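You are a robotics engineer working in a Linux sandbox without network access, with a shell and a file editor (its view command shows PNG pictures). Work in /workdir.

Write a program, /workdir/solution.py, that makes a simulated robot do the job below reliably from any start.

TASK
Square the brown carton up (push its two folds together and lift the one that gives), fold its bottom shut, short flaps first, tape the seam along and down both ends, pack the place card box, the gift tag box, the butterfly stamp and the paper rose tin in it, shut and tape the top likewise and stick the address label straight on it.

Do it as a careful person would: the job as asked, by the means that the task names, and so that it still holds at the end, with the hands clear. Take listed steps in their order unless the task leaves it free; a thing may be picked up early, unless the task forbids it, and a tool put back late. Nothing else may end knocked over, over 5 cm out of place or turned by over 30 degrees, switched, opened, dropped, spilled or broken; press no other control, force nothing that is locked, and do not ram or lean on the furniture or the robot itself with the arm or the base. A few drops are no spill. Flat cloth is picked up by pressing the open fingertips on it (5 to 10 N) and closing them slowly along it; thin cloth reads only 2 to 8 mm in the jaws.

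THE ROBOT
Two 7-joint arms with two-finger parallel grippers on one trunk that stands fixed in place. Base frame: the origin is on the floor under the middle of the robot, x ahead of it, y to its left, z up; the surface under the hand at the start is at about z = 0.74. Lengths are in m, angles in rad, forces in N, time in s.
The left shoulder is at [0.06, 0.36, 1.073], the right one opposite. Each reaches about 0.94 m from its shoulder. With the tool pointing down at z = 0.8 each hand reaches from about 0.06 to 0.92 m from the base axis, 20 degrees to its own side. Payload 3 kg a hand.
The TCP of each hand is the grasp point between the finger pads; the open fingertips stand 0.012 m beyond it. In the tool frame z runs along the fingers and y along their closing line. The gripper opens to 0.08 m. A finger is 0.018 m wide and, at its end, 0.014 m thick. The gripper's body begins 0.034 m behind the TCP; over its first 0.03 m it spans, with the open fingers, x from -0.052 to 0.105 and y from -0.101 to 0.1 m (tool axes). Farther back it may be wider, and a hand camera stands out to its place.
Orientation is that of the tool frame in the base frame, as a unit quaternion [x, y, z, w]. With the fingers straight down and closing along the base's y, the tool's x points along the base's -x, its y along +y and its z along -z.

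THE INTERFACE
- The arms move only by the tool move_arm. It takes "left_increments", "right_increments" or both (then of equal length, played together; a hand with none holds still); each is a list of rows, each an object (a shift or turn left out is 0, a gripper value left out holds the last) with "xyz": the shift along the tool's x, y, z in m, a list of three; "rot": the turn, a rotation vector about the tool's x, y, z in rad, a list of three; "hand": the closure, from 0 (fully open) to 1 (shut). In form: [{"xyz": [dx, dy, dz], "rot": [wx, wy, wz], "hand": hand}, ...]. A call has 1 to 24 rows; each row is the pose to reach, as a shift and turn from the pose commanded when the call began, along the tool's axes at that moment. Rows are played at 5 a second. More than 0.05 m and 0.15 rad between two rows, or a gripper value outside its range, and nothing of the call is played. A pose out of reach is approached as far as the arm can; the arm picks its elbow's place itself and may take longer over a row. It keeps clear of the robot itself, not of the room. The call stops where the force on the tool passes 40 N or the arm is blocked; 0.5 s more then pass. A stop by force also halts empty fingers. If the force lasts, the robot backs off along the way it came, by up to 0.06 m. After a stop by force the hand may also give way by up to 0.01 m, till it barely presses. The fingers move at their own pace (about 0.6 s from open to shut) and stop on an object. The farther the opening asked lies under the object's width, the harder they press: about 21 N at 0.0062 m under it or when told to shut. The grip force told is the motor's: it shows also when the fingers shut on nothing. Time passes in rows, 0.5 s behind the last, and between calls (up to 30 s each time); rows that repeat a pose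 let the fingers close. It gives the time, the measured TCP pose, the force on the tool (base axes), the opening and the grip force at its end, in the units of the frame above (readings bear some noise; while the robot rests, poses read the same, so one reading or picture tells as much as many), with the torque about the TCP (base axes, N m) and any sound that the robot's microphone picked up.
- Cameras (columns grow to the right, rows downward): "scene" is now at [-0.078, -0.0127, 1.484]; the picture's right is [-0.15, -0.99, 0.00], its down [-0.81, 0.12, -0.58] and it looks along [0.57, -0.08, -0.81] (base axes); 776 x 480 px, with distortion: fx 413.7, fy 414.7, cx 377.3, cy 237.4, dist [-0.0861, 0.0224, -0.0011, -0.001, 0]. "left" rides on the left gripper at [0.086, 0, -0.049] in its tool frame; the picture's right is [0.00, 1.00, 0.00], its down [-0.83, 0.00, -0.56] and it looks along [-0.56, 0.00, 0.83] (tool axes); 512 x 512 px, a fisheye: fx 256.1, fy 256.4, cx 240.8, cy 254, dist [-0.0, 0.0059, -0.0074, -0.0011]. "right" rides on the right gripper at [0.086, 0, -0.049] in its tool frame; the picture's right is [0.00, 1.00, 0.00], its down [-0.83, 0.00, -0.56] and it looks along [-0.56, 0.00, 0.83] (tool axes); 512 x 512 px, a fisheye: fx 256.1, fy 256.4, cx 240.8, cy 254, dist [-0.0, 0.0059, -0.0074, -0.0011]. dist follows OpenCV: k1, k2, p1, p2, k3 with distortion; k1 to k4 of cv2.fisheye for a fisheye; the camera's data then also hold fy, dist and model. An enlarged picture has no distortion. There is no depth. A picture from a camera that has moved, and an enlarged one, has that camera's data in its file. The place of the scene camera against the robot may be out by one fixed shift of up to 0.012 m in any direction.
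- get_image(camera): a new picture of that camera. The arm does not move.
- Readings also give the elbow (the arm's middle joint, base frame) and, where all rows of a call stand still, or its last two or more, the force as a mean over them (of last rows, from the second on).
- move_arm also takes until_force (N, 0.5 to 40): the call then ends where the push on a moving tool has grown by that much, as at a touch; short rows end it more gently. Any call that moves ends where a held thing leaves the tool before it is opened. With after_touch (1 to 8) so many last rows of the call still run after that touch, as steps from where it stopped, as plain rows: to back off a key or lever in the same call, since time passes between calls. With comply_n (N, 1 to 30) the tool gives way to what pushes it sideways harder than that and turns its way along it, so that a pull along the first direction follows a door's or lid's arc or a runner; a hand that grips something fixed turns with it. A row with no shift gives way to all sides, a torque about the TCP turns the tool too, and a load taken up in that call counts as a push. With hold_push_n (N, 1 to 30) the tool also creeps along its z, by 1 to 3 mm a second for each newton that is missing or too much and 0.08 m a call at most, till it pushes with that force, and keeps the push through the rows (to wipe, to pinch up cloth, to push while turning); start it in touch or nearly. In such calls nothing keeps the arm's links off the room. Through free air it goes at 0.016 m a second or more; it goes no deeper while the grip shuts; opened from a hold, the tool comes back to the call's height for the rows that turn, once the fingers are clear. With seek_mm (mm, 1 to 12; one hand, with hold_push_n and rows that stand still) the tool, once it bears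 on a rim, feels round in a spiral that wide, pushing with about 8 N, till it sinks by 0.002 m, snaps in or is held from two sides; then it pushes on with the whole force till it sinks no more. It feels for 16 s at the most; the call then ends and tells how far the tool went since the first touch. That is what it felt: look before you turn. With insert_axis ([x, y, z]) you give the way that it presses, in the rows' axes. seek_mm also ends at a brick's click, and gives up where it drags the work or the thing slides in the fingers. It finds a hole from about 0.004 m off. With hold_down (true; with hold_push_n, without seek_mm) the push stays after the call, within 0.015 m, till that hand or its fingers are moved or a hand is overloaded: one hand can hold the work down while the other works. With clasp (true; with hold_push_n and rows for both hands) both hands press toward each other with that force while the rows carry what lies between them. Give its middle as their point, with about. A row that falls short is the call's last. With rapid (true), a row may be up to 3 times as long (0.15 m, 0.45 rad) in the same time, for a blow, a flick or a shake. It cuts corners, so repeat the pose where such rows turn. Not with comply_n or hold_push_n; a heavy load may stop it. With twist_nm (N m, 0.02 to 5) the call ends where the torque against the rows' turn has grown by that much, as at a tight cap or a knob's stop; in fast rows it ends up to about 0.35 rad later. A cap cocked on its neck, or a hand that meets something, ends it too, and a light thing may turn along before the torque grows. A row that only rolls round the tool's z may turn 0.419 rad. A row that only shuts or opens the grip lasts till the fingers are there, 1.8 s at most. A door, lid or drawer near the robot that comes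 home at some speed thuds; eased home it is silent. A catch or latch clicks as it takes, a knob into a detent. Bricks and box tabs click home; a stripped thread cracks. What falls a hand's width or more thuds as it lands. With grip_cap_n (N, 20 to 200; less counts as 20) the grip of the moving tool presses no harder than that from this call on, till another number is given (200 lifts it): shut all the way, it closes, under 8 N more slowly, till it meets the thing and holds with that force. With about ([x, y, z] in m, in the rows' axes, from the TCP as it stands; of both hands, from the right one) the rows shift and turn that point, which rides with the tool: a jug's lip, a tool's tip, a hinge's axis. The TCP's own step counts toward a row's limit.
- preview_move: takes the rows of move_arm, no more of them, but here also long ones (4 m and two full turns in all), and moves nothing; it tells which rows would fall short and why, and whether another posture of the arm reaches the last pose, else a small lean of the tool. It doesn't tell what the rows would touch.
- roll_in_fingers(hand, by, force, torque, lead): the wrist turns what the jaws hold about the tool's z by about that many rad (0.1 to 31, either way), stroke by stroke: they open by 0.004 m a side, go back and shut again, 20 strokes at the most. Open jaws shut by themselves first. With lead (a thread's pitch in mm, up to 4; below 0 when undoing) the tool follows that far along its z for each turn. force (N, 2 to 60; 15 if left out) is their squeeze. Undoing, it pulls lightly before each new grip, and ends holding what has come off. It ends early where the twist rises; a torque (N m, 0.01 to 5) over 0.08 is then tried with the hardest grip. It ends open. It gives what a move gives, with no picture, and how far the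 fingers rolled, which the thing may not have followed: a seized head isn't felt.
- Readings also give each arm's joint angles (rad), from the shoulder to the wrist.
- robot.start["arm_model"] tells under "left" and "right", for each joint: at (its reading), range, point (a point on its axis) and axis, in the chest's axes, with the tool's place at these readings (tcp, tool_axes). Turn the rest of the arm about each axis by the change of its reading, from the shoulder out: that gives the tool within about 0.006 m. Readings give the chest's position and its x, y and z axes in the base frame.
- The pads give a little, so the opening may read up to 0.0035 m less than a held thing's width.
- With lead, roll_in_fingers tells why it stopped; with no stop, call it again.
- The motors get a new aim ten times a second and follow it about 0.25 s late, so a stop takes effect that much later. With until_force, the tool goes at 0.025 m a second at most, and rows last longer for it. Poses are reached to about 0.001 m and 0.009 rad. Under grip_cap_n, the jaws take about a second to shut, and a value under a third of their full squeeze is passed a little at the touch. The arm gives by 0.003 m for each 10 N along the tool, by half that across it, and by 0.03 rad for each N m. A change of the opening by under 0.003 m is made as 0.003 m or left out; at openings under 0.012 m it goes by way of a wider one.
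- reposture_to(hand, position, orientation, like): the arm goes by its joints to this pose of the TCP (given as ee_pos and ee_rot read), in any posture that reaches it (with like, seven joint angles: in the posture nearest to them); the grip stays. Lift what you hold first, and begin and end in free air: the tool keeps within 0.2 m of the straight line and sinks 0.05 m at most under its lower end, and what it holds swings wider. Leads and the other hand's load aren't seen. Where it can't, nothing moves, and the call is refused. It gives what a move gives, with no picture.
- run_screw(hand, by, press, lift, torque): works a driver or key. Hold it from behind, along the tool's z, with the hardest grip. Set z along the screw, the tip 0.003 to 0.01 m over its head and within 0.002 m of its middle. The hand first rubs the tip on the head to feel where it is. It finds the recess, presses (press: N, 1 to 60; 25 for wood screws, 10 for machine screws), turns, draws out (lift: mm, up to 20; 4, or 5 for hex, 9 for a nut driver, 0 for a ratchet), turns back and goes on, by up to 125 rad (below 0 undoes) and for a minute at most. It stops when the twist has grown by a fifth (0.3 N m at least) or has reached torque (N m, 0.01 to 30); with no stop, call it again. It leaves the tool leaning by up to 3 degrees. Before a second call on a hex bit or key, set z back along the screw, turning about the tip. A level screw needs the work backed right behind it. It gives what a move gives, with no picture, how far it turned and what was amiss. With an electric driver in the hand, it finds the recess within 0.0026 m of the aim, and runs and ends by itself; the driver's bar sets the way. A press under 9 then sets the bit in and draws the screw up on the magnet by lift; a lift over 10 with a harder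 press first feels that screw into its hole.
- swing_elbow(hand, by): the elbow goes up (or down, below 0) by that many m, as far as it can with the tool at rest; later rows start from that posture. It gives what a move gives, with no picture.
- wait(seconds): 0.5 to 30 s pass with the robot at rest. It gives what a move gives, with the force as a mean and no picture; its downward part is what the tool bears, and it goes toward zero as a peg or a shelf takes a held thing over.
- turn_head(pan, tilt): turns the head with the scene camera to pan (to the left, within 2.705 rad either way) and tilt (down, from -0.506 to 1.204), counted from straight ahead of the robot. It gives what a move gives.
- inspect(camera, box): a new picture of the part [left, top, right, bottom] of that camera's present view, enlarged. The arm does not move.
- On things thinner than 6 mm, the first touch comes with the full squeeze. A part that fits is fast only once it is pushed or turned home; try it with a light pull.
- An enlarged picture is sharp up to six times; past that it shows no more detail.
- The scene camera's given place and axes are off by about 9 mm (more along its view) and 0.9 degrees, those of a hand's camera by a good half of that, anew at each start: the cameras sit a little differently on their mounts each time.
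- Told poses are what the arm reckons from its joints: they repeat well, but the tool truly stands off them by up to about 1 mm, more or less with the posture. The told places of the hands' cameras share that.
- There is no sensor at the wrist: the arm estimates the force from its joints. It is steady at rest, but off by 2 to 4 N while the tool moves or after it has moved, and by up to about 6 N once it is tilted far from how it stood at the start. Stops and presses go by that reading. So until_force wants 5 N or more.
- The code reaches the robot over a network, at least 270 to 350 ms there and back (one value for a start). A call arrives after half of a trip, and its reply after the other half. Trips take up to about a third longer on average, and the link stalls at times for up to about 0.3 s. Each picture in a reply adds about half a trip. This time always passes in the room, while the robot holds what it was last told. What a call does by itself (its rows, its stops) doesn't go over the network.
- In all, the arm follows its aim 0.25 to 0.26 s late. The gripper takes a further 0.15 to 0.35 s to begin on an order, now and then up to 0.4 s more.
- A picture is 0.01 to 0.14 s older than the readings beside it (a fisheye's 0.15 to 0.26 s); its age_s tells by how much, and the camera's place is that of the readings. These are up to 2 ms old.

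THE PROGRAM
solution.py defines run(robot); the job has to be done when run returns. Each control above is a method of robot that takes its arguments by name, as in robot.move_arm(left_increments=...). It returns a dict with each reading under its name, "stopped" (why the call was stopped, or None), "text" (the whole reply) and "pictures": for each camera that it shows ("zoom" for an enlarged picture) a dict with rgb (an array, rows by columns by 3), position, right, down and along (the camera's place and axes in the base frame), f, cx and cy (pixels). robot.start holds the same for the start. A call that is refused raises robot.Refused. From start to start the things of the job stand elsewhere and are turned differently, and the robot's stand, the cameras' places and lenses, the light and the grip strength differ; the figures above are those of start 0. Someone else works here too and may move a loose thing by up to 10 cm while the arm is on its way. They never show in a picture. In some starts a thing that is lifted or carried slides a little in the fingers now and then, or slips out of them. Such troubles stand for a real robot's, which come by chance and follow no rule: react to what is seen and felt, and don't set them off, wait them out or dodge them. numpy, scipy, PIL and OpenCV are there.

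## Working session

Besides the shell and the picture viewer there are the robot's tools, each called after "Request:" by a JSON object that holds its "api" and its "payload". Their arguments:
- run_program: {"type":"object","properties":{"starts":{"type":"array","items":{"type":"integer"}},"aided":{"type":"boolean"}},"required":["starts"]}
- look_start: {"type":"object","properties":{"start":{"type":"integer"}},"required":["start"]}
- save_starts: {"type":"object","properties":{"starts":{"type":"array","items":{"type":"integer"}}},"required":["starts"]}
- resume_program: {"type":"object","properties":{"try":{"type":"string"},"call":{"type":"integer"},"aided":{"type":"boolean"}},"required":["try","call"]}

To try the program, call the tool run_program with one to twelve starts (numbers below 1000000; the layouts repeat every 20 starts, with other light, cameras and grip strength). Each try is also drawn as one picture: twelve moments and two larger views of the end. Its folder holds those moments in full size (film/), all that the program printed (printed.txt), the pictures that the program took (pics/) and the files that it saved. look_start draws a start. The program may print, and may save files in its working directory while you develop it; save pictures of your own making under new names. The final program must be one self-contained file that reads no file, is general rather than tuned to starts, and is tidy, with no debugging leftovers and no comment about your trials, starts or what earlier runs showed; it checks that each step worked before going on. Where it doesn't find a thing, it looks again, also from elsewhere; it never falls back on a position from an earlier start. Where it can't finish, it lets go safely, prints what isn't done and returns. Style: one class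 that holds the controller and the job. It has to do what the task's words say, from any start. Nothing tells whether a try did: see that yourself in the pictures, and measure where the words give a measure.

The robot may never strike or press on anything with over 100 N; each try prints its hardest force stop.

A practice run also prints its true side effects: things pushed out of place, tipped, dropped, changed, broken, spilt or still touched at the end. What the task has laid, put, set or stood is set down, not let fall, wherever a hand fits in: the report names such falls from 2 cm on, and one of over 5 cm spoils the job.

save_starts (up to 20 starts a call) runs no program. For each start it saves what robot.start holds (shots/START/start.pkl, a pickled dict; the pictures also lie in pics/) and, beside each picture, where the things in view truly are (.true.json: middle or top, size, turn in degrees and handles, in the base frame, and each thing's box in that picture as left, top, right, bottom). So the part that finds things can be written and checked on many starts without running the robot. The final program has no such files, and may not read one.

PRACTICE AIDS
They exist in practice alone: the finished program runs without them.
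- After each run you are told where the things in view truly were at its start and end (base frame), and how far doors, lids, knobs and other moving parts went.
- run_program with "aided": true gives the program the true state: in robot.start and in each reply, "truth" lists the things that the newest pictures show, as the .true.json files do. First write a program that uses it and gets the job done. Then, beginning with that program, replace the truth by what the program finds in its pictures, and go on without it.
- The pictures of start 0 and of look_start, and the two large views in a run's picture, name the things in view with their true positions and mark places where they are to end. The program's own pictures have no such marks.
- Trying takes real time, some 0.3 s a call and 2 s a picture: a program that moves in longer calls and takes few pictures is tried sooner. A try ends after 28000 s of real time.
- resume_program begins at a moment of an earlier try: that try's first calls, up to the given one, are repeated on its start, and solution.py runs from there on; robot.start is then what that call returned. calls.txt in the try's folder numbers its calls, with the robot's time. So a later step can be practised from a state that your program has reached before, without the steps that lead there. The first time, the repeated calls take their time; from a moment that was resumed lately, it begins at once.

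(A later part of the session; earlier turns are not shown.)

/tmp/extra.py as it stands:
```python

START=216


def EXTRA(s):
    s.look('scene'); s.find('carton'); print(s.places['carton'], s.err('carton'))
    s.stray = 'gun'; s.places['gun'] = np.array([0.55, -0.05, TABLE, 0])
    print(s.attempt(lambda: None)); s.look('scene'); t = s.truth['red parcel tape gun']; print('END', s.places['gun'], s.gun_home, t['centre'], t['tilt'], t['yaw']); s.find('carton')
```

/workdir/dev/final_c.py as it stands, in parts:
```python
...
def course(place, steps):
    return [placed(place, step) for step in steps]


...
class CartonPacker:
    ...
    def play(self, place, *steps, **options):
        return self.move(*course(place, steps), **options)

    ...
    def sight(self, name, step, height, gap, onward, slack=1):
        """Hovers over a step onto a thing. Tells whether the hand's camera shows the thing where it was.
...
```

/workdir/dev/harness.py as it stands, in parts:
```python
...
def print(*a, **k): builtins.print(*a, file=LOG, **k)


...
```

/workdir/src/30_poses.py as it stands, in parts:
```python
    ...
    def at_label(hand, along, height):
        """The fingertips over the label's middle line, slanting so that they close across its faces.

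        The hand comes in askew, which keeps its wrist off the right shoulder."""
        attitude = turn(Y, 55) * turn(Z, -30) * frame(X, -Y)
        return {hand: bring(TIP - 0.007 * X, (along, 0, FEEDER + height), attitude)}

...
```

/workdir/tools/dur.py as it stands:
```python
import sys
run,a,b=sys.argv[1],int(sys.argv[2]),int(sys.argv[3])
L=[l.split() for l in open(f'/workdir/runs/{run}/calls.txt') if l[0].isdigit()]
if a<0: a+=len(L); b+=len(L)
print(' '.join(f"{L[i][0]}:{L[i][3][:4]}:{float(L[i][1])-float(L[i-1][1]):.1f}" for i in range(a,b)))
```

Request:
{"api": "run_program", "payload": {"starts": [300,299,294,293,296,301,303,304,309,298], "aided": false}}

```text
start 300: the program ran to its end; ended at 1284 s after 595 calls; force stops 1, the hardest at 40 N; side effects: none; picture: runs/133_start300/film.png
truly, at the start (base frame, m): brown carton middle [0.365, 0.015, 0.742], turned -88.0 degrees; place card box middle [0.489, 0.374, 0.762], turned -8.0 degrees; brown carton inside top [0.32, 0.013, 0.818], turned -88.0 degrees; gift tag box middle [0.582, 0.364, 0.76], turned -8.0 degrees; butterfly stamp middle [0.471, 0.243, 0.759], turned -3.0 degrees; paper rose tin middle [0.564, 0.23, 0.762], turned -8.0 degrees; address label middle [0.44, -0.511, 0.815], turned -108.0 degrees; carton leaflet middle [0.714, -0.139, 0.873], turned -89.0 degrees; brown carton back top flap middle [0.458, -0.132, 0.751], turned to 0.0 degrees (shut 90.0, open 0.0); order board middle [0.527, 0.306, 0.743], turned -8.0 degrees; red parcel tape gun middle [0.404, -0.316, 0.769], turned 3.0 degrees; brown carton front top flap middle [0.453, 0.017, 0.742], turned to 0.0 degrees (shut 90.0, open 0.0); brown carton back wall middle [0.369, -0.135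, 0.751], turned to 178.0 degrees (shut 90.0, open 0.0); brown carton left top flap middle [0.448, 0.052, 0.748], turned to 0.0 degrees (shut 90.0, open 0.0); brown carton left wall middle [0.363, 0.05, 0.748], turned to 2.0 degrees (shut 90.0, open 0.0); brown carton back bottom flap middle [0.28, -0.138, 0.751], turned to 0.0 degrees (shut 90.0, open 0.0)
truly, at the end (base frame, m): brown carton middle [0.494, 0.011, 0.792], turned -106.0 degrees; paper rose tin middle [0.403, 0.03, 0.819], turned 156.0 degrees; address label middle [0.456, 0.023, 0.845], turned -17.0 degrees; label feeder middle [0.464, -0.519, 0.777], turned -108.0 degrees; order board middle [0.527, 0.306, 0.743], turned -8.0 degrees; red parcel tape gun middle [0.405, -0.321, 0.769], turned 0.0 degrees; carton leaflet middle [0.722, -0.137, 0.873], turned -87.0 degrees; brown carton left top flap middle [0.441, 0.1, 0.839], turned to 90.0 degrees (shut 90.0, open 0.0); brown carton left wall middle [0.45, 0.137, 0.792], turned to 87.9 degrees (shut 90.0, open 0.0)
truly, parts that move: brown carton back top flap turns from 90 (shut) to 0 (open) degrees: 0 at the start, -88.6 to 90.4 on the way, 90.1 at the end; brown carton front top flap turns from 90 (shut) to 0 (open) degrees: 0 at the start, -86.9 to 90.3 on the way, 90.3 at the end; brown carton back wall turns from 90 (shut) to 0 (open) degrees: 178 at the start, 45.9 to 178 on the way, 92.1 at the end; brown carton left top flap turns from 90 (shut) to 0 (open) degrees: 0 at the start, 0 to 162.6 on the way, 90 at the end; brown carton left wall turns from 90 (shut) to 0 (open) degrees: 2 at the start, 2 to 134.1 on the way, 87.9 at the end; brown carton back bottom flap turns from 90 (shut) to 0 (open) degrees: 0 at the start, 0 to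 90.3 on the way, 90 at the end; brown carton right top flap turns from 90 (shut) to 0 (open) degrees: -0 at the start, -0 to 172 on the way, 91.6 at the end; brown carton right wall turns from 90 (shut) to 0 (open) degrees: 2 at the start, 2 to 134.1 on the way, 87.9 at the end
Trouble: stopped in row 1 (right hand): the force on the tool passed its limit at 40 N (the readings are from after the stop); the commanded pose is now the measured one.
The job is done.

start 299: the program ran to its end; ended at 1385 s after 613 calls; force stops 0; side effects: none; picture: runs/133_start299/film.png
truly, at the start (base frame, m): brown carton middle [0.356, 0.149, 0.742], turned -85.0 degrees; place card box middle [0.442, 0.388, 0.762], turned 100.0 degrees; brown carton inside top [0.312, 0.146, 0.818], turned -85.0 degrees; gift tag box middle [0.423, 0.48, 0.76], turned 100.0 degrees; butterfly stamp middle [0.572, 0.41, 0.759], turned 105.0 degrees; paper rose tin middle [0.556, 0.502, 0.762], turned 100.0 degrees; address label middle [0.468, -0.418, 0.815], turned -94.0 degrees; order board middle [0.495, 0.444, 0.743], turned 100.0 degrees; brown carton back top flap middle [0.457, 0.008, 0.751], turned to 0.0 degrees (shut 90.0, open 0.0); brown carton front top flap middle [0.445, 0.157, 0.742], turned to 0.0 degrees (shut 90.0, open 0.0); brown carton left top flap middle [0.438, 0.192, 0.748], turned to 0.0 degrees (shut 90.0, open 0.0); brown carton back wall middle [0.369, 0.0, 0.751], turned to 178.0 degrees (shut 90.0, open 0.0); carton leaflet middle [0.722, 0.074, 0.873], turned -83.0 degrees; brown carton left wall middle [0.353, 0.184, 0.748], turned to 2.0 degrees (shut 90.0, open 0.0); brown carton back bottom flap middle [0.28, -0.008, 0.751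], turned to 0.0 degrees (shut 90.0, open 0.0); brown carton front bottom flap middle [0.268, 0.142, 0.742], turned to 0.0 degrees (shut 90.0, open 0.0)
truly, at the end (base frame, m): brown carton middle [0.499, 0.123, 0.792], turned -107.0 degrees; paper rose tin middle [0.408, 0.145, 0.819], turned -80.0 degrees; address label middle [0.458, 0.128, 0.845], turned -16.0 degrees; label feeder middle [0.494, -0.42, 0.777], turned -94.0 degrees; brown carton left top flap middle [0.448, 0.212, 0.839], turned to 90.0 degrees (shut 90.0, open 0.0); brown carton left wall middle [0.457, 0.249, 0.792], turned to 87.7 degrees (shut 90.0, open 0.0); order board middle [0.495, 0.444, 0.743], turned 100.0 degrees; red parcel tape gun middle [0.594, -0.228, 0.769], turned 1.0 degrees; brown carton front top flap middle [0.463, 0.134, 0.843], turned to 90.3 degrees (shut 90.0, open 0.0); brown carton back top flap middle [0.387, 0.15, 0.843], turned to 90.1 degrees (shut 90.0, open 0.0); carton leaflet middle [0.722, 0.074, 0.873], turned -83.0 degrees; tea towel middle [0.695, -0.686, 0.756], its own corners [[0.67, -0.613, 0.741], [0.567, -0.709, 0.741], [0.812, -0.739, 0.744], [0.743, -0.571, 0.742]], 28% lying open; brown carton back wall middle [0.351, 0.161, 0.792], turned to 92.3 degrees (shut 90.0, open 0.0)
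truly, parts that move: brown carton back top flap turns from 90 (shut) to 0 (open) degrees: 0 at the start, -88.1 to 90.3 on the way, 90.1 at the end; brown carton front top flap turns from 90 (shut) to 0 (open) degrees: 0 at the start, -86.2 to 90.3 on the way, 90.3 at the end; brown carton left top flap turns from 90 (shut) to 0 (open) degrees: 0 at the start, 0 to 162.9 on the way, 90 at the end; brown carton back wall turns from 90 (shut) to 0 (open) degrees: 178 at the start, 45.9 to 178 on the way, 92.3 at the end; brown carton left wall turns from 90 (shut) to 0 (open) degrees: 2 at the start, 2 to 134.1 on the way, 87.7 at the end; brown carton back bottom flap turns from 90 (shut) to 0 (open) degrees: 0 at the start, 0 to 90.3 on the way, 90 at the end; brown carton front bottom flap turns from 90 (shut) to 0 (open) degrees: 0 at the start, 0 to 90.3 on the way, 90 at the end; brown carton right wall turns from 90 (shut) to 0 (open) degrees: 2 at the start, 2 to 134.1 on the way, 87.7 at the end
The job is done.

start 294: the program ran to its end; ended at 1221 s after 554 calls; force stops 0; side effects: none; picture: runs/133_start294/film.png
truly, at the start (base frame, m): brown carton middle [0.415, 0.064, 0.742], turned -66.0 degrees; place card box middle [0.416, 0.33, 0.762], turned 81.0 degrees; brown carton inside top [0.374, 0.046, 0.818], turned -66.0 degrees; gift tag box middle [0.427, 0.423, 0.76], turned 81.0 degrees; butterfly stamp middle [0.546, 0.309, 0.759], turned 86.0 degrees; paper rose tin middle [0.561, 0.402, 0.762], turned 81.0 degrees; address label middle [0.499, -0.448, 0.815], turned -82.0 degrees; brown carton back wall middle [0.475, -0.074, 0.751], turned to 178.0 degrees (shut 90.0, open 0.0); brown carton back top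 flap middle [0.556, -0.038, 0.751], turned to 0.0 degrees (shut 90.0, open 0.0); brown carton back bottom flap middle [0.393, -0.109, 0.751], turned to 0.0 degrees (shut 90.0, open 0.0); order board middle [0.484, 0.366, 0.743], turned 81.0 degrees; red parcel tape gun middle [0.486, -0.28, 0.769], turned 6.0 degrees; brown carton front top flap middle [0.496, 0.099, 0.742], turned to 0.0 degrees (shut 90.0, open 0.0); brown carton front bottom flap middle [0.333, 0.028, 0.742], turned to 0.0 degrees (shut 90.0, open 0.0); brown carton left wall middle [0.401, 0.096, 0.748], turned to 2.0 degrees (shut 90.0, open 0.0); brown carton left top flap middle [0.479, 0.13, 0.748], turned to 0.0 degrees (shut 90.0, open 0.0)
truly, at the end (base frame, m): brown carton middle [0.583, 0.046, 0.792], turned -107.0 degrees; paper rose tin middle [0.494, 0.07, 0.819], turned -101.0 degrees; address label middle [0.543, 0.058, 0.845], turned -17.0 degrees; label feeder middle [0.525, -0.444, 0.777], turned -82.0 degrees; red parcel tape gun middle [0.51, -0.257, 0.769], turned 7.0 degrees; order board middle [0.484, 0.366, 0.743], turned 81.0 degrees; brown carton left top flap middle [0.532, 0.136, 0.839], turned to 90.0 degrees (shut 90.0, open 0.0); brown carton left wall middle [0.542, 0.173, 0.792], turned to 87.5 degrees (shut 90.0, open 0.0); brown carton front top flap middle [0.546, 0.057, 0.843], turned to 90.3 degrees (shut 90.0, open 0.0); brown carton back top flap middle [0.471, 0.074, 0.843], turned to 90.1 degrees (shut 90.0, open 0.0)
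truly, parts that move: brown carton back wall turns from 90 (shut) to 0 (open) degrees: 178 at the start, 45.6 to 178 on the way, 92.5 at the end; brown carton back top flap turns from 90 (shut) to 0 (open) degrees: 0 at the start, -86.8 to 90.4 on the way, 90.1 at the end; brown carton back bottom flap turns from 90 (shut) to 0 (open) degrees: 0 at the start, 0 to 90.3 on the way, 90 at the end; brown carton front top flap turns from 90 (shut) to 0 (open) degrees: 0 at the start, -86.7 to 90.3 on the way, 90.3 at the end; brown carton front bottom flap turns from 90 (shut) to 0 (open) degrees: 0 at the start, 0 to 90.3 on the way, 90 at the end; brown carton left wall turns from 90 (shut) to 0 (open) degrees: 2 at the start, 2 to 134.4 on the way, 87.5 at the end; brown carton left top flap turns from 90 (shut) to 0 (open) degrees: 0 at the start, 0 to 165.3 on the way, 90 at the end; brown carton left bottom flap turns from 90 (shut) to 0 (open) degrees: 0 at the start, 0 to 164 on the way, 89.7 at the end
The job is done.

start 293: the program ran to its end; ended at 1258 s after 564 calls; force stops 0; side effects: none; picture: runs/133_start293/film.png
truly, at the start (base frame, m): brown carton middle [0.416, 0.106, 0.742], turned -80.0 degrees; place card box middle [0.405, 0.375, 0.762], turned 122.0 degrees; brown carton inside top [0.372, 0.098, 0.818], turned -80.0 degrees; gift tag box middle [0.353, 0.454, 0.76], turned 122.0 degrees; butterfly stamp middle [0.518, 0.445, 0.759], turned 127.0 degrees; paper rose tin middle [0.468, 0.525, 0.762], turned 122.0 degrees; address label middle [0.459, -0.399, 0.815], turned -115.0 degrees; carton leaflet middle [0.748, 0.004, 0.873], turned -98.0 degrees; order board middle [0.433, 0.448, 0.743], turned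 122.0 degrees; brown carton back top flap middle [0.531, -0.026, 0.751], turned to 0.0 degrees (shut 90.0, open 0.0); brown carton back wall middle [0.443, -0.042, 0.751], turned to 178.0 degrees (shut 90.0, open 0.0); brown carton front top flap middle [0.504, 0.122, 0.742], turned to 0.0 degrees (shut 90.0, open 0.0); brown carton left top flap middle [0.493, 0.156, 0.748], turned to 0.0 degrees (shut 90.0, open 0.0); red parcel tape gun middle [0.443, -0.21, 0.769], turned -6.0 degrees; brown carton left wall middle [0.41, 0.14, 0.748], turned to 2.0 degrees (shut 90.0, open 0.0); brown carton left bottom flap middle [0.326, 0.125, 0.748], turned to 0.0 degrees (shut 90.0, open 0.0)
truly, at the end (base frame, m): brown carton middle [0.561, 0.097, 0.792], turned -108.0 degrees; paper rose tin middle [0.472, 0.122, 0.82], turned -61.0 degrees; address label middle [0.524, 0.106, 0.845], turned -18.0 degrees; label feeder middle [0.483, -0.41, 0.777], turned -115.0 degrees; brown carton left top flap middle [0.512, 0.187, 0.839], turned to 90.6 degrees (shut 90.0, open 0.0); brown carton left wall middle [0.522, 0.224, 0.792], turned to 87.5 degrees (shut 90.0, open 0.0); order board middle [0.433, 0.448, 0.743], turned 122.0 degrees; brown carton front top flap middle [0.525, 0.108, 0.843], turned to 90.3 degrees (shut 90.0, open 0.0); red parcel tape gun middle [0.444, -0.218, 0.769], turned -10.0 degrees; brown carton back top flap middle [0.45, 0.126, 0.843], turned to 90.1 degrees (shut 90.0, open 0.0); brown carton back wall middle [0.413, 0.138, 0.793], turned to 92.5 degrees (shut 90.0, open 0.0); tea towel middle [0.695, -0.686, 0.756], its own corners [[0.67, -0.613, 0.741], [0.567, -0.709, 0.741], [0.812, -0.739, 0.744], [0.743, -0.571, 0.742]], 28% lying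 open; brown carton right top flap middle [0.463, 0.048, 0.839], turned to 90.0 degrees (shut 90.0, open 0.0)
truly, parts that move: brown carton back top flap turns from 90 (shut) to 0 (open) degrees: 0 at the start, -88 to 90.3 on the way, 90.1 at the end; brown carton back wall turns from 90 (shut) to 0 (open) degrees: 178 at the start, 45.6 to 178 on the way, 92.5 at the end; brown carton front top flap turns from 90 (shut) to 0 (open) degrees: 0 at the start, -87.1 to 90.3 on the way, 90.3 at the end; brown carton left top flap turns from 90 (shut) to 0 (open) degrees: 0 at the start, 0 to 169.9 on the way, 90.6 at the end; brown carton left wall turns from 90 (shut) to 0 (open) degrees: 2 at the start, 2 to 134.4 on the way, 87.5 at the end; brown carton left bottom flap turns from 90 (shut) to 0 (open) degrees: 0 at the start, 0 to 166.6 on the way, 89.7 at the end; brown carton back bottom flap turns from 90 (shut) to 0 (open) degrees: 0 at the start, 0 to 90.3 on the way, 89.9 at the end; brown carton right bottom flap turns from 90 (shut) to 0 (open) degrees: -0 at the start, -0 to 167.4 on the way, 89.7 at the end
The job is done.

start 296: the program ran to its end; ended at 1212 s after 553 calls; force stops 0; side effects: none; picture: runs/133_start296/film.png
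truly, at the start (base frame, m): brown carton middle [0.51, 0.17, 0.742], turned -90.0 degrees; place card box middle [0.686, 0.567, 0.762], turned -45.0 degrees; brown carton inside top [0.465, 0.17, 0.818], turned -90.0 degrees; gift tag box middle [0.755, 0.503, 0.76], turned -45.0 degrees; butterfly stamp middle [0.593, 0.473, 0.759], turned -40.0 degrees; paper rose tin middle [0.66, 0.407, 0.762], turned -45.0 degrees; address label middle [0.544, -0.335, 0.815], turned -90.0 degrees; carton leaflet middle [0.83, 0.08, 0.873], turned -90.0 degrees; brown carton back top flap middle [0.599, 0.02, 0.751], turned to 0.0 degrees (shut 90.0, open 0.0); brown carton back wall middle [0.51, 0.02, 0.751], turned to 178.0 degrees (shut 90.0, open 0.0); red parcel tape gun middle [0.53, -0.19, 0.769], turned 0.0 degrees; brown carton left bottom flap middle [0.425, 0.205, 0.748], turned to 0.0 degrees (shut 90.0, open 0.0); brown carton left wall middle [0.51, 0.205, 0.748], turned to 2.0 degrees (shut 90.0, open 0.0); brown carton front bottom flap middle [0.421, 0.17, 0.742], turned to 0.0 degrees (shut 90.0, open 0.0); brown carton front top flap middle [0.599, 0.17, 0.742], turned to 0.0 degrees (shut 90.0, open 0.0); brown carton back bottom flap middle [0.421, 0.02, 0.751], turned to 0.0 degrees (shut 90.0, open 0.0)
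truly, at the end (base frame, m): brown carton middle [0.595, 0.207, 0.792], turned -105.0 degrees; paper rose tin middle [0.51, 0.225, 0.819], turned -150.0 degrees; address label middle [0.556, 0.216, 0.845], turned -15.0 degrees; brown carton left top flap middle [0.541, 0.295, 0.839], turned to 90.0 degrees (shut 90.0, open 0.0); brown carton left wall middle [0.549, 0.332, 0.792], turned to 87.5 degrees (shut 90.0, open 0.0); brown carton front top flap middle [0.558, 0.217, 0.843], turned to 90.3 degrees (shut 90.0, open 0.0); label feeder middle [0.57, -0.335, 0.777], turned -90.0 degrees; brown carton back top flap middle [0.482, 0.231, 0.843], turned to 90.1 degrees (shut 90.0, open 0.0); order board middle [0.676, 0.49, 0.743], turned -45.0 degrees; brown carton right top flap middle [0.499, 0.153, 0.839], turned to 90.6 degrees (shut 90.0, open 0.0); brown carton back wall middle [0.445, 0.241, 0.792], turned to 92.5 degrees (shut 90.0, open 0.0); red parcel tape gun middle [0.512, -0.193, 0.769], turned -5.0 degrees; brown carton front bottom flap middle [0.558, 0.217, 0.742], turned to 90.0 degrees (shut 90.0, open 0.0); brown carton back bottom flap middle [0.482, 0.231, 0.742], turned to 90.0 degrees (shut 90.0, open 0.0); brown carton right wall middle [0.49, 0.116, 0.792], turned to 87.5 degrees (shut 90.0, open 0.0); brown carton right bottom flap middle [0.499, 0.153, 0.745], turned to 89.7 degrees (shut 90.0, open 0.0)
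truly, parts that move: brown carton back top flap turns from 90 (shut) to 0 (open) degrees: 0 at the start, -90.9 to 90.3 on the way, 90.1 at the end; brown carton back wall turns from 90 (shut) to 0 (open) degrees: 178 at the start, 45.6 to 178 on the way, 92.5 at the end; brown carton left bottom flap turns from 90 (shut) to 0 (open) degrees: 0 at the start, 0 to 172 on the way, 89.7 at the end; brown carton left wall turns from 90 (shut) to 0 (open) degrees: 2 at the start, 2 to 134.4 on the way, 87.5 at the end; brown carton front bottom flap turns from 90 (shut) to 0 (open) degrees: 0 at the start, 0 to 90.4 on the way, 90 at the end; brown carton front top flap turns from 90 (shut) to 0 (open) degrees: 0 at the start, -85.6 to 90.3 on the way, 90.3 at the end; brown carton back bottom flap turns from 90 (shut) to 0 (open) degrees: 0 at the start, 0 to 90.3 on the way, 90 at the end; brown carton left top flap turns from 90 (shut) to 0 (open) degrees: 0 at the start, 0 to 164.3 on the way, 90 at the end
The job is done.

start 301: the program ran to its end; ended at 1144 s after 529 calls; force stops 0; side effects: none; picture: runs/133_start301/film.png
truly, at the start (base frame, m): brown carton middle [0.48, 0.11, 0.742], turned -83.0 degrees; place card box middle [0.428, 0.484, 0.762], turned 32.0 degrees; brown carton inside top [0.436, 0.104, 0.818], turned -83.0 degrees; gift tag box middle [0.506, 0.536, 0.76], turned 32.0 degrees; butterfly stamp middle [0.497, 0.372, 0.759], turned 37.0 degrees; paper rose tin middle [0.577, 0.421, 0.762], turned 32.0 degrees; address label middle [0.504, -0.39, 0.815], turned -130.0 degrees; order board middle [0.5, 0.456, 0.743], turned 32.0 degrees; carton leaflet middle [0.797, 0.001, 0.873], turned -103.0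 degrees; brown carton back top flap middle [0.587, -0.028, 0.751], turned to 0.0 degrees (shut 90.0, open 0.0); brown carton front top flap middle [0.568, 0.121, 0.742], turned to 0.0 degrees (shut 90.0, open 0.0); brown carton back wall middle [0.499, -0.039, 0.751], turned to 178.0 degrees (shut 90.0, open 0.0); brown carton left top flap middle [0.56, 0.155, 0.748], turned to 0.0 degrees (shut 90.0, open 0.0); brown carton left wall middle [0.476, 0.145, 0.748], turned to 2.0 degrees (shut 90.0, open 0.0); brown carton back bottom flap middle [0.411, -0.05, 0.751], turned to 0.0 degrees (shut 90.0, open 0.0); brown carton left bottom flap middle [0.392, 0.134, 0.748], turned to 0.0 degrees (shut 90.0, open 0.0)
truly, at the end (base frame, m): brown carton middle [0.562, 0.119, 0.792], turned -109.0 degrees; paper rose tin middle [0.475, 0.144, 0.819], turned -152.0 degrees; address label middle [0.522, 0.129, 0.845], turned -19.0 degrees; label feeder middle [0.524, -0.406, 0.777], turned -130.0 degrees; brown carton left top flap middle [0.513, 0.21, 0.839], turned to 90.0 degrees (shut 90.0, open 0.0); brown carton left wall middle [0.524, 0.247, 0.792], turned to 87.5 degrees (shut 90.0, open 0.0); order board middle [0.5, 0.456, 0.743], turned 32.0 degrees; brown carton front top flap middle [0.526, 0.131, 0.843], turned to 90.3 degrees (shut 90.0, open 0.0); red parcel tape gun middle [0.48, -0.221, 0.769], turned 2.0 degrees; brown carton back top flap middle [0.451, 0.15, 0.843], turned to 90.2 degrees (shut 90.0, open 0.0); brown carton back wall middle [0.415, 0.162, 0.792], turned to 92.5 degrees (shut 90.0, open 0.0); brown carton right top flap middle [0.463, 0.071, 0.838], turned to 91.6 degrees (shut 90.0, open 0.0); brown carton front bottom flap middle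 [0.526, 0.131, 0.742], turned to 90.0 degrees (shut 90.0, open 0.0); brown carton back bottom flap middle [0.451, 0.15, 0.742], turned to 90.0 degrees (shut 90.0, open 0.0)
truly, parts that move: brown carton back top flap turns from 90 (shut) to 0 (open) degrees: 0 at the start, -88.1 to 90.4 on the way, 90.2 at the end; brown carton front top flap turns from 90 (shut) to 0 (open) degrees: 0 at the start, -86.5 to 90.3 on the way, 90.3 at the end; brown carton back wall turns from 90 (shut) to 0 (open) degrees: 178 at the start, 45.6 to 178 on the way, 92.5 at the end; brown carton left top flap turns from 90 (shut) to 0 (open) degrees: 0 at the start, 0 to 168.4 on the way, 90 at the end; brown carton left wall turns from 90 (shut) to 0 (open) degrees: 2 at the start, 2 to 134.4 on the way, 87.5 at the end; brown carton back bottom flap turns from 90 (shut) to 0 (open) degrees: 0 at the start, 0 to 90.3 on the way, 90 at the end; brown carton left bottom flap turns from 90 (shut) to 0 (open) degrees: 0 at the start, 0 to 165.4 on the way, 89.7 at the end; brown carton right bottom flap turns from 90 (shut) to 0 (open) degrees: -0 at the start, -0 to 165.7 on the way, 89.7 at the end
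The job is done.

start 303: the program ran to its end; ended at 1193 s after 542 calls; force stops 0; side effects: none; picture: runs/133_start303/film.png
truly, at the start (base frame, m): brown carton middle [0.606, 0.066, 0.742], turned -86.0 degrees; place card box middle [0.649, 0.363, 0.762], turned 68.0 degrees; brown carton inside top [0.562, 0.063, 0.818], turned -86.0 degrees; gift tag box middle [0.681, 0.451, 0.76], turned 68.0 degrees; butterfly stamp middle [0.771, 0.313, 0.759], turned 73.0 degrees; paper rose tin middle [0.806, 0.401, 0.762], turned 68.0 degrees; address label middle [0.58, -0.53, 0.815], turned -54.0 degrees; brown carton back bottom flap middle [0.528, -0.089, 0.751], turned to 0.0 degrees (shut 90.0, open 0.0); brown carton back wall middle [0.616, -0.083, 0.751], turned to 178.0 degrees (shut 90.0, open 0.0); brown carton back top flap middle [0.705, -0.078, 0.751], turned to 0.0 degrees (shut 90.0, open 0.0); red parcel tape gun middle [0.657, -0.336, 0.769], turned 0.0 degrees; brown carton front bottom flap middle [0.518, 0.06, 0.742], turned to 0.0 degrees (shut 90.0, open 0.0); order board middle [0.724, 0.383, 0.743], turned 68.0 degrees; brown carton left bottom flap middle [0.519, 0.095, 0.748], turned to 0.0 degrees (shut 90.0, open 0.0); brown carton left wall middle [0.604, 0.101, 0.748], turned to 2.0 degrees (shut 90.0, open 0.0); brown carton front top flap middle [0.695, 0.072, 0.742], turned to 0.0 degrees (shut 90.0, open 0.0)
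truly, at the end (base frame, m): brown carton middle [0.645, 0.029, 0.792], turned -108.0 degrees; paper rose tin middle [0.556, 0.052, 0.82], turned -40.0 degrees; address label middle [0.606, 0.041, 0.845], turned -18.0 degrees; label feeder middle [0.601, -0.515, 0.777], turned -55.0 degrees; red parcel tape gun middle [0.655, -0.305, 0.769], turned 1.0 degrees; order board middle [0.724, 0.383, 0.743], turned 68.0 degrees; brown carton left top flap middle [0.596, 0.119, 0.839], turned to 89.9 degrees (shut 90.0, open 0.0); brown carton left wall middle [0.606, 0.156, 0.792], turned to 87.5 degrees (shut 90.0, open 0.0); brown carton back top flap middle [0.534, 0.059, 0.843], turned to 90.1 degrees (shut 90.0, open 0.0); brown carton front top flap middle [0.609, 0.041, 0.843], turned to 90.3 degrees (shut 90.0, open 0.0); brown carton back wall middle [0.497, 0.071, 0.793], turned to 92.5 degrees (shut 90.0, open 0.0)
truly, parts that move: brown carton back bottom flap turns from 90 (shut) to 0 (open) degrees: 0 at the start, 0 to 90.3 on the way, 89.9 at the end; brown carton back wall turns from 90 (shut) to 0 (open) degrees: 178 at the start, 45.4 to 178 on the way, 92.5 at the end; brown carton back top flap turns from 90 (shut) to 0 (open) degrees: 0 at the start, -88.1 to 90.3 on the way, 90.1 at the end; brown carton front bottom flap turns from 90 (shut) to 0 (open) degrees: 0 at the start, 0 to 90.3 on the way, 89.9 at the end; brown carton left bottom flap turns from 90 (shut) to 0 (open) degrees: 0 at the start, 0 to 171.4 on the way, 89.7 at the end; brown carton left wall turns from 90 (shut) to 0 (open) degrees: 2 at the start, 2 to 134.6 on the way, 87.5 at the end; brown carton front top flap turns from 90 (shut) to 0 (open) degrees: 0 at the start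, -86.8 to 90.3 on the way, 90.3 at the end; brown carton left top flap turns from 90 (shut) to 0 (open) degrees: 0 at the start, 0 to 165 on the way, 89.9 at the end
The job is done.

start 304: the program ran to its end; ended at 1210 s after 553 calls; force stops 1, the hardest at 40 N; side effects: none; picture: runs/133_start304/film.png
truly, at the start (base frame, m): brown carton middle [0.508, 0.091, 0.742], turned -71.0 degrees; place card box middle [0.56, 0.461, 0.762], turned 29.0 degrees; brown carton inside top [0.465, 0.077, 0.818], turned -71.0 degrees; gift tag box middle [0.641, 0.509, 0.76], turned 29.0 degrees; butterfly stamp middle [0.623, 0.346, 0.759], turned 34.0 degrees; paper rose tin middle [0.706, 0.391, 0.762], turned 29.0 degrees; address label middle [0.627, -0.475, 0.815], turned -59.0 degrees; brown carton back top flap middle [0.64, -0.022, 0.751], turned to 0.0 degrees (shut 90.0, open 0.0); brown carton back wall middle [0.556, -0.05, 0.751], turned to 178.0 degrees (shut 90.0, open 0.0); carton leaflet middle [0.896, -0.073, 0.873], turned -79.0 degrees; brown carton front top flap middle [0.592, 0.12, 0.742], turned to 0.0 degrees (shut 90.0, open 0.0); brown carton left top flap middle [0.577, 0.152, 0.748], turned to 0.0 degrees (shut 90.0, open 0.0); brown carton back bottom flap middle [0.472, -0.079, 0.751], turned to 0.0 degrees (shut 90.0, open 0.0); brown carton left wall middle [0.496, 0.125, 0.748], turned to 2.0 degrees (shut 90.0, open 0.0); red parcel tape gun middle [0.582, -0.285, 0.769], turned 5.0 degrees; brown carton front bottom flap middle [0.424, 0.063, 0.742], turned to 0.0 degrees (shut 90.0, open 0.0)
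truly, at the end (base frame, m): brown carton middle [0.592, 0.079, 0.792], turned -108.0 degrees; paper rose tin middle [0.504, 0.103, 0.819], turned -153.0 degrees; address label middle [0.557, 0.097, 0.845], turned -18.0 degrees; label feeder middle [0.65, -0.462, 0.777], turned -59.0 degrees; red parcel tape gun middle [0.586, -0.287, 0.769], turned 2.0 degrees; brown carton left top flap middle [0.543, 0.169, 0.839], turned to 90.9 degrees (shut 90.0, open 0.0); order board middle [0.631, 0.43, 0.743], turned 29.0 degrees; brown carton left wall middle [0.553, 0.206, 0.792], turned to 87.5 degrees (shut 90.0, open 0.0); brown carton front top flap middle [0.556, 0.091, 0.843], turned to 90.3 degrees (shut 90.0, open 0.0); brown carton back top flap middle [0.481, 0.109, 0.843], turned to 90.1 degrees (shut 90.0, open 0.0); brown carton back wall middle [0.444, 0.12, 0.792], turned to 92.5 degrees (shut 90.0, open 0.0)
truly, parts that move: brown carton back top flap turns from 90 (shut) to 0 (open) degrees: 0 at the start, -86.8 to 90.4 on the way, 90.1 at the end; brown carton back wall turns from 90 (shut) to 0 (open) degrees: 178 at the start, 46 to 178 on the way, 92.5 at the end; brown carton front top flap turns from 90 (shut) to 0 (open) degrees: 0 at the start, -87.3 to 90.4 on the way, 90.3 at the end; brown carton left top flap turns from 90 (shut) to 0 (open) degrees: 0 at the start, 0 to 170.7 on the way, 90.9 at the end; brown carton back bottom flap turns from 90 (shut) to 0 (open) degrees: 0 at the start, -1.4 to 90.3 on the way, 90 at the end; brown carton left wall turns from 90 (shut) to 0 (open) degrees: 2 at the start, 2 to 134 on the way, 87.5 at the end; brown carton front bottom flap turns from 90 (shut) to 0 (open) degrees: 0 at the start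, -1.5 to 90.3 on the way, 90 at the end; brown carton left bottom flap turns from 90 (shut) to 0 (open) degrees: 0 at the start, 0 to 167.7 on the way, 89.7 at the end
Trouble: the place card box slipped out of the left hand.
Trouble: stopped in row 1 (right hand): the force on the tool passed its limit at 40 N (the readings are from after the stop); the commanded pose is now the measured one.
The job is done.

start 309: the program ran to its end; ended at 1205 s after 539 calls; force stops 0; side effects: none; picture: runs/133_start309/film.png
truly, at the start (base frame, m): brown carton middle [0.539, 0.087, 0.742], turned -99.0 degrees; place card box middle [0.575, 0.316, 0.762], turned 173.0 degrees; brown carton inside top [0.495, 0.094, 0.818], turned -99.0 degrees; gift tag box middle [0.482, 0.324, 0.76], turned 173.0 degrees; butterfly stamp middle [0.591, 0.447, 0.759], turned 178.0 degrees; paper rose tin middle [0.498, 0.458, 0.762], turned 173.0 degrees; address label middle [0.521, -0.459, 0.815], turned -68.0 degrees; brown carton back bottom flap middle [0.427, -0.047, 0.751], turned to 0.0 degrees (shut 90.0, open 0.0); order board middle [0.536, 0.383, 0.743], turned 173.0 degrees; brown carton back wall middle [0.515, -0.061, 0.751], turned to 178.0 degrees (shut 90.0, open 0.0); brown carton front bottom flap middle [0.451, 0.101, 0.742], turned to 0.0 degrees (shut 90.0, open 0.0); brown carton back top flap middle [0.603, -0.076, 0.751], turned to 0.0 degrees (shut 90.0, open 0.0); brown carton left bottom flap middle [0.461, 0.135, 0.748], turned to 0.0 degrees (shut 90.0, open 0.0); brown carton left wall middle [0.545, 0.121, 0.748], turned to 2.0 degrees (shut 90.0, open 0.0); red parcel tape gun middle [0.536, -0.279, 0.769], turned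 3.0 degrees; brown carton front top flap middle [0.627, 0.072, 0.742], turned to 0.0 degrees (shut 90.0, open 0.0)
truly, at the end (base frame, m): brown carton middle [0.595, 0.074, 0.792], turned -106.0 degrees; paper rose tin middle [0.507, 0.096, 0.819], turned -8.0 degrees; address label middle [0.556, 0.093, 0.845], turned -16.0 degrees; label feeder middle [0.545, -0.449, 0.777], turned -68.0 degrees; red parcel tape gun middle [0.536, -0.274, 0.769], turned 5.0 degrees; brown carton left top flap middle [0.542, 0.164, 0.839], turned to 90.0 degrees (shut 90.0, open 0.0); order board middle [0.536, 0.383, 0.743], turned 173.0 degrees; brown carton left wall middle [0.552, 0.201, 0.792], turned to 88.4 degrees (shut 90.0, open 0.0); brown carton front top flap middle [0.558, 0.085, 0.843], turned to 90.3 degrees (shut 90.0, open 0.0); brown carton back top flap middle [0.483, 0.103, 0.843], turned to 90.1 degrees (shut 90.0, open 0.0); carton leaflet middle [0.795, 0.106, 0.873], turned -99.0 degrees; brown carton back wall middle [0.446, 0.114, 0.792], turned to 91.6 degrees (shut 90.0, open 0.0)
truly, parts that move: brown carton back bottom flap turns from 90 (shut) to 0 (open) degrees: 0 at the start, 0 to 90.3 on the way, 90 at the end; brown carton back wall turns from 90 (shut) to 0 (open) degrees: 178 at the start, 45 to 178 on the way, 91.6 at the end; brown carton front bottom flap turns from 90 (shut) to 0 (open) degrees: 0 at the start, 0 to 90.3 on the way, 90 at the end; brown carton back top flap turns from 90 (shut) to 0 (open) degrees: 0 at the start, -88 to 90.3 on the way, 90.1 at the end; brown carton left bottom flap turns from 90 (shut) to 0 (open) degrees: 0 at the start, 0 to 169.5 on the way, 89.7 at the end; brown carton left wall turns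 from 90 (shut) to 0 (open) degrees: 2 at the start, 2 to 135 on the way, 88.4 at the end; brown carton front top flap turns from 90 (shut) to 0 (open) degrees: 0 at the start, -87.2 to 90.3 on the way, 90.3 at the end; brown carton left top flap turns from 90 (shut) to 0 (open) degrees: 0 at the start, 0 to 167 on the way, 90 at the end
The job is done.

start 298: the program ran to its end; ended at 1175 s after 547 calls; force stops 0; side effects: none; picture: runs/133_start298/film.png
truly, at the start (base frame, m): brown carton middle [0.452, 0.01, 0.742], turned -79.0 degrees; place card box middle [0.463, 0.24, 0.762], turned 148.0 degrees; brown carton inside top [0.408, 0.001, 0.818], turned -79.0 degrees; gift tag box middle [0.382, 0.287, 0.76], turned 148.0 degrees; butterfly stamp middle [0.533, 0.352, 0.759], turned 153.0 degrees; paper rose tin middle [0.453, 0.402, 0.762], turned 148.0 degrees; address label middle [0.501, -0.527, 0.815], turned -70.0 degrees; brown carton back wall middle [0.48, -0.138, 0.751], turned to 178.0 degrees (shut 90.0, open 0.0); brown carton back top flap middle [0.567, -0.121, 0.751], turned to 0.0 degrees (shut 90.0, open 0.0); brown carton back bottom flap middle [0.393, -0.154, 0.751], turned to 0.0 degrees (shut 90.0, open 0.0); brown carton left wall middle [0.445, 0.044, 0.748], turned to 2.0 degrees (shut 90.0, open 0.0); brown carton front top flap middle [0.539, 0.026, 0.742], turned to 0.0 degrees (shut 90.0, open 0.0); brown carton left top flap middle [0.528, 0.06, 0.748], turned to 0.0 degrees (shut 90.0, open 0.0); brown carton front bottom flap middle [0.364, -0.007, 0.742], turned to 0.0 degrees (shut 90.0, open 0.0); brown carton left bottom flap middle [0.362, 0.028, 0.748], turned to 0.0 degrees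 (shut 90.0, open 0.0); order board middle [0.456, 0.317, 0.743], turned 148.0 degrees
truly, at the end (base frame, m): brown carton middle [0.493, -0.009, 0.792], turned -107.0 degrees; paper rose tin middle [0.403, 0.014, 0.819], turned -34.0 degrees; address label middle [0.457, 0.003, 0.845], turned -17.0 degrees; label feeder middle [0.526, -0.518, 0.777], turned -70.0 degrees; red parcel tape gun middle [0.49, -0.318, 0.769], turned 9.0 degrees; order board middle [0.456, 0.317, 0.743], turned 148.0 degrees; brown carton left wall middle [0.452, 0.118, 0.792], turned to 87.5 degrees (shut 90.0, open 0.0); brown carton left top flap middle [0.442, 0.081, 0.839], turned to 90.0 degrees (shut 90.0, open 0.0)
truly, parts that move: brown carton back wall turns from 90 (shut) to 0 (open) degrees: 178 at the start, 45.5 to 178 on the way, 92.5 at the end; brown carton back top flap turns from 90 (shut) to 0 (open) degrees: 0 at the start, -89.4 to 90.3 on the way, 90.1 at the end; brown carton back bottom flap turns from 90 (shut) to 0 (open) degrees: 0 at the start, 0 to 90.3 on the way, 90 at the end; brown carton left wall turns from 90 (shut) to 0 (open) degrees: 2 at the start, 2 to 134.5 on the way, 87.5 at the end; brown carton front top flap turns from 90 (shut) to 0 (open) degrees: 0 at the start, -87.8 to 90.3 on the way, 90.3 at the end; brown carton left top flap turns from 90 (shut) to 0 (open) degrees: 0 at the start, 0 to 165 on the way, 90 at the end; brown carton front bottom flap turns from 90 (shut) to 0 (open) degrees: 0 at the start, 0 to 90.3 on the way, 90 at the end; brown carton left bottom flap turns from 90 (shut) to 0 (open) degrees: 0 at the start, 0 to 171.7 on the way, 89.7 at the end
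The job is done.
```

```bash
cd /workdir; cp solution.py dev/final_d.py; for s in 300 304; do python3 tools/dur.py 133_start$s -62 -1; done
```

```text
534:move:2.9 535:insp:0.3 536:insp:0.6 537:move:3.2 538:get_:0.3 539:move:1.4 540:move:2.4 541:get_:0.3 542:move:2.3 543:move:5.0 544:move:2.0 545:move:1.0 546:move:2.4 547:move:2.8 548:insp:0.3 549:repo:5.0 550:move:2.2 551:get_:0.3 552:move:2.6 553:move:2.0 554:move:1.4 555:move:1.2 556:move:1.8 557:move:2.3 558:move:2.4 559:repo:4.2 560:move:1.0 561:insp:0.3 562:repo:3.5 563:move:1.6 564:insp:0.3 565:move:5.3 566:move:4.6 567:move:2.7 568:move:1.0 569:move:1.0 570:move:1.0 571:move:1.8 572:move:3.8 573:move:1.4 574:move:2.0 575:move:2.6 576:repo:2.7 577:repo:3.1 578:move:1.0 579:insp:0.4 580:move:4.8 581:move:1.6 582:move:1.1 583:move:1.0 584:move:1.0 585:move:1.0 586:move:3.0 587:move:4.4 588:move:5.6 589:move:1.4 590:move:4.4 591:move:2.6 592:repo:3.1 593:move:1.8 594:insp:0.3
492:move:3.9 493:move:5.0 494:move:2.5 495:move:1.4 496:move:2.0 497:move:2.5 498:repo:3.1 499:move:1.0 500:move:1.8 501:repo:3.9 502:move:2.0 503:get_:0.3 504:move:2.8 505:move:2.8 506:insp:0.3 507:insp:0.6 508:insp:0.5 509:move:5.1 510:get_:0.4 511:move:2.6 512:move:2.0 513:move:1.5 514:move:1.7 515:move:1.9 516:move:1.8 517:move:2.3 518:repo:3.0 519:move:1.2 520:insp:0.4 521:move:5.8 522:insp:0.3 523:move:5.3 524:move:4.9 525:move:2.6 526:move:1.0 527:move:1.2 528:move:1.1 529:move:1.1 530:move:1.9 531:move:4.0 532:move:1.5 533:move:2.2 534:move:2.9 535:repo:3.0 536:repo:2.9 537:move:1.1 538:insp:0.3 539:move:5.0 540:move:1.8 541:move:1.0 542:move:1.0 543:move:1.0 544:move:3.6 545:move:4.9 546:move:5.7 547:move:1.9 548:move:4.9 549:move:2.6 550:repo:2.7 551:move:1.0 552:insp:0.4
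```

```bash
cd /workdir; cat > dev/x46.py <<'E'

def EXTRA(s):
    hand, place = 'right', s.places['label']
    steps = [s.at_label(hand, *row) for row in ((-0.054, -0.004), (-0.036, -0.004), (-0.036, 0.014))]
    s.sight('label', steps[0], 0.05, 0.032, course(place, steps)); place = s.places['label']
    s.play(place, *steps[:2], pace=0.01)
    s.play(place, steps[2], pace=0.003, gap=0.012)
    for cap in (200, 20, 200, 20):
        out = []
        for k in range(12):
            r = s.robot.move_arm(right_increments=[{'hand': 1}] * 4, grip_cap_n=cap)
            out.append('%s%.0f/%.0f' % ('STOP' if r['stopped'] else '', r['right_gripper_force'], np.linalg.norm(r['right_force'])))
            s.robot.move_arm(right_increments=[{'hand': 0.85}] * 3)
        print(cap, *out)
E
python3 tools/build.py 0 1 -x dev/x46.py
```

```text
(no output)
```

Request:
{"api": "run_program", "payload": {"starts": [300,304], "aided": true}}

```text
start 300: the program ran to its end; ended at 299 s after 120 calls; force stops 0; side effects: oc label is still touched; picture: runs/134_start300/film.png
truly, at the start (base frame, m): brown carton middle [0.365, 0.015, 0.742], turned -88.0 degrees; place card box middle [0.489, 0.374, 0.762], turned -8.0 degrees; brown carton inside top [0.32, 0.013, 0.818], turned -88.0 degrees; gift tag box middle [0.582, 0.364, 0.76], turned -8.0 degrees; butterfly stamp middle [0.471, 0.243, 0.759], turned -3.0 degrees; paper rose tin middle [0.564, 0.23, 0.762], turned -8.0 degrees; address label middle [0.44, -0.511, 0.815], turned -108.0 degrees; carton leaflet middle [0.714, -0.139, 0.873], turned -89.0 degrees; brown carton back top flap middle [0.458, -0.132, 0.751], turned to 0.0 degrees (shut 90.0, open 0.0); order board middle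 [0.527, 0.306, 0.743], turned -8.0 degrees; red parcel tape gun middle [0.404, -0.316, 0.769], turned 3.0 degrees; brown carton front top flap middle [0.453, 0.017, 0.742], turned to 0.0 degrees (shut 90.0, open 0.0); brown carton back wall middle [0.369, -0.135, 0.751], turned to 178.0 degrees (shut 90.0, open 0.0); brown carton left top flap middle [0.448, 0.052, 0.748], turned to 0.0 degrees (shut 90.0, open 0.0); brown carton left wall middle [0.363, 0.05, 0.748], turned to 2.0 degrees (shut 90.0, open 0.0); brown carton back bottom flap middle [0.28, -0.138, 0.751], turned to 0.0 degrees (shut 90.0, open 0.0)
truly, at the end (base frame, m): brown carton middle [0.365, 0.015, 0.742], turned -88.0 degrees; place card box middle [0.489, 0.374, 0.762], turned -8.0 degrees; brown carton inside top [0.32, 0.013, 0.818], turned -88.0 degrees; gift tag box middle [0.582, 0.364, 0.76], turned -8.0 degrees; butterfly stamp middle [0.471, 0.243, 0.759], turned -3.0 degrees; paper rose tin middle [0.564, 0.23, 0.762], turned -8.0 degrees; address label middle [0.437, -0.51, 0.833], turned -108.0 degrees; label feeder middle [0.464, -0.519, 0.777], turned -108.0 degrees; red parcel tape gun middle [0.404, -0.316, 0.769], turned 3.0 degrees; order board middle [0.527, 0.306, 0.743], turned -8.0 degrees; brown carton back wall middle [0.369, -0.135, 0.751], turned to 178.0 degrees (shut 90.0, open 0.0); brown carton back top flap middle [0.458, -0.132, 0.751], turned to 0.0 degrees (shut 90.0, open 0.0); brown carton back bottom flap middle [0.28, -0.138, 0.751], turned to 0.0 degrees (shut 90.0, open 0.0); tea towel middle [0.695, -0.785, 0.756], its own corners [[0.67, -0.713, 0.741], [0.567, -0.809, 0.741], [0.812, -0.839, 0.744], [0.743, -0.67, 0.742]], 28% lying open
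truly, parts that move: brown carton back top flap turns from 90 (shut) to 0 (open) degrees: 0 at the start, 0 to 0 on the way, 0 at the end; brown carton front top flap turns from 90 (shut) to 0 (open) degrees: 0 at the start, 0 to 0 on the way, 0 at the end; brown carton back wall turns from 90 (shut) to 0 (open) degrees: 178 at the start, 178 to 178 on the way, 178 at the end; brown carton left top flap turns from 90 (shut) to 0 (open) degrees: 0 at the start, 0 to 0 on the way, 0 at the end; brown carton left wall turns from 90 (shut) to 0 (open) degrees: 2 at the start, 2 to 2 on the way, 2 at the end; brown carton back bottom flap turns from 90 (shut) to 0 (open) degrees: 0 at the start, 0 to 0 on the way, 0 at the end; brown carton right top flap turns from 90 (shut) to 0 (open) degrees: -0 at the start, -0 to -0 on the way, -0 at the end; brown carton right wall turns from 90 (shut) to 0 (open) degrees: 2 at the start, 2 to 2 on the way, 2 at the end

start 304: the program ran to its end; ended at 254 s after 120 calls; force stops 0; side effects: oc label is still touched; picture: runs/134_start304/film.png
truly, at the start (base frame, m): brown carton middle [0.508, 0.091, 0.742], turned -71.0 degrees; place card box middle [0.56, 0.461, 0.762], turned 29.0 degrees; brown carton inside top [0.465, 0.077, 0.818], turned -71.0 degrees; gift tag box middle [0.641, 0.509, 0.76], turned 29.0 degrees; butterfly stamp middle [0.623, 0.346, 0.759], turned 34.0 degrees; paper rose tin middle [0.706, 0.391, 0.762], turned 29.0 degrees; address label middle [0.627, -0.475, 0.815], turned -59.0 degrees; brown carton back top flap middle [0.64, -0.022, 0.751], turned to 0.0 degrees (shut 90.0, open 0.0); brown carton back wall middle [0.556, -0.05, 0.751], turned to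 178.0 degrees (shut 90.0, open 0.0); carton leaflet middle [0.896, -0.073, 0.873], turned -79.0 degrees; brown carton front top flap middle [0.592, 0.12, 0.742], turned to 0.0 degrees (shut 90.0, open 0.0); brown carton left top flap middle [0.577, 0.152, 0.748], turned to 0.0 degrees (shut 90.0, open 0.0); brown carton back bottom flap middle [0.472, -0.079, 0.751], turned to 0.0 degrees (shut 90.0, open 0.0); brown carton left wall middle [0.496, 0.125, 0.748], turned to 2.0 degrees (shut 90.0, open 0.0); red parcel tape gun middle [0.582, -0.285, 0.769], turned 5.0 degrees; brown carton front bottom flap middle [0.424, 0.063, 0.742], turned to 0.0 degrees (shut 90.0, open 0.0)
truly, at the end (base frame, m): brown carton middle [0.508, 0.091, 0.742], turned -71.0 degrees; place card box middle [0.56, 0.461, 0.762], turned 29.0 degrees; brown carton inside top [0.465, 0.077, 0.818], turned -71.0 degrees; gift tag box middle [0.641, 0.509, 0.76], turned 29.0 degrees; butterfly stamp middle [0.623, 0.346, 0.759], turned 34.0 degrees; paper rose tin middle [0.706, 0.391, 0.762], turned 29.0 degrees; address label middle [0.623, -0.482, 0.833], turned -60.0 degrees; label feeder middle [0.649, -0.462, 0.777], turned -60.0 degrees; red parcel tape gun middle [0.582, -0.285, 0.769], turned 5.0 degrees; order board middle [0.631, 0.43, 0.743], turned 29.0 degrees; tea towel middle [0.845, -0.736, 0.756], its own corners [[0.82, -0.663, 0.741], [0.717, -0.759, 0.741], [0.962, -0.789, 0.744], [0.893, -0.621, 0.742]], 28% lying open; brown carton left top flap middle [0.577, 0.152, 0.748], turned to 0.0 degrees (shut 90.0, open 0.0); brown carton front top flap middle [0.592, 0.12, 0.742], turned to 0.0 degrees (shut 90.0, open 0.0); brown carton left wall middle [0.496, 0.125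, 0.748], turned to 2.0 degrees (shut 90.0, open 0.0); brown carton back bottom flap middle [0.472, -0.079, 0.751], turned to 0.0 degrees (shut 90.0, open 0.0)
truly, parts that move: brown carton back top flap turns from 90 (shut) to 0 (open) degrees: 0 at the start, 0 to 0 on the way, 0 at the end; brown carton back wall turns from 90 (shut) to 0 (open) degrees: 178 at the start, 178 to 178 on the way, 178 at the end; brown carton front top flap turns from 90 (shut) to 0 (open) degrees: 0 at the start, 0 to 0 on the way, 0 at the end; brown carton left top flap turns from 90 (shut) to 0 (open) degrees: 0 at the start, 0 to 0 on the way, 0 at the end; brown carton back bottom flap turns from 90 (shut) to 0 (open) degrees: 0 at the start, 0 to 0 on the way, 0 at the end; brown carton left wall turns from 90 (shut) to 0 (open) degrees: 2 at the start, 2 to 2 on the way, 2 at the end; brown carton front bottom flap turns from 90 (shut) to 0 (open) degrees: 0 at the start, 0 to 0 on the way, 0 at the end; brown carton left bottom flap turns from 90 (shut) to 0 (open) degrees: 0 at the start, 0 to 0 on the way, 0 at the end
```

```bash
cd /workdir; for d in runs/134_*; do echo $d; cut -c1-200 $d/log.txt; done; python3 tools/sheet.py 133
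```

```text
runs/134_start300
== 1 find the things: call 19 t 29   wall -0.92
200 30/12 29/2 29/2 29/2 29/2 29/2 29/3 29/2 28/2 29/2 29/2 29/2
20 30/2 9/2 9/2 8/1 8/2 8/2 7/2 8/2 7/2 7/2 7/2 8/2
200 29/2 28/2 28/2 29/2 29/2 29/2 29/2 29/2 28/2 28/1 29/1 29/1
20 9/1 9/1 7/1 30/3 9/2 18/2 9/2 8/2 4/2 9/2 9/3 8/3
PEAK MB 145 cpu 4
runs/134_start304
== 1 find the things: call 20 t 33   wall -0.88
200 45/4 43/2 43/2 44/2 44/2 44/2 43/3 43/3 43/3 43/2 44/3 43/3
20 1/2 5/2 45/2 45/2 0/2 34/2 46/2 24/2 45/2 44/2 45/2 45/2
200 43/2 43/2 44/2 44/2 44/2 44/3 43/3 43/3 43/3 44/3 43/3 43/2
20 1/2 6/3 0/3 3/2 45/2 45/2 45/2 45/2 45/2 0/2 6/2 46/2
PEAK MB 144 cpu 4
```

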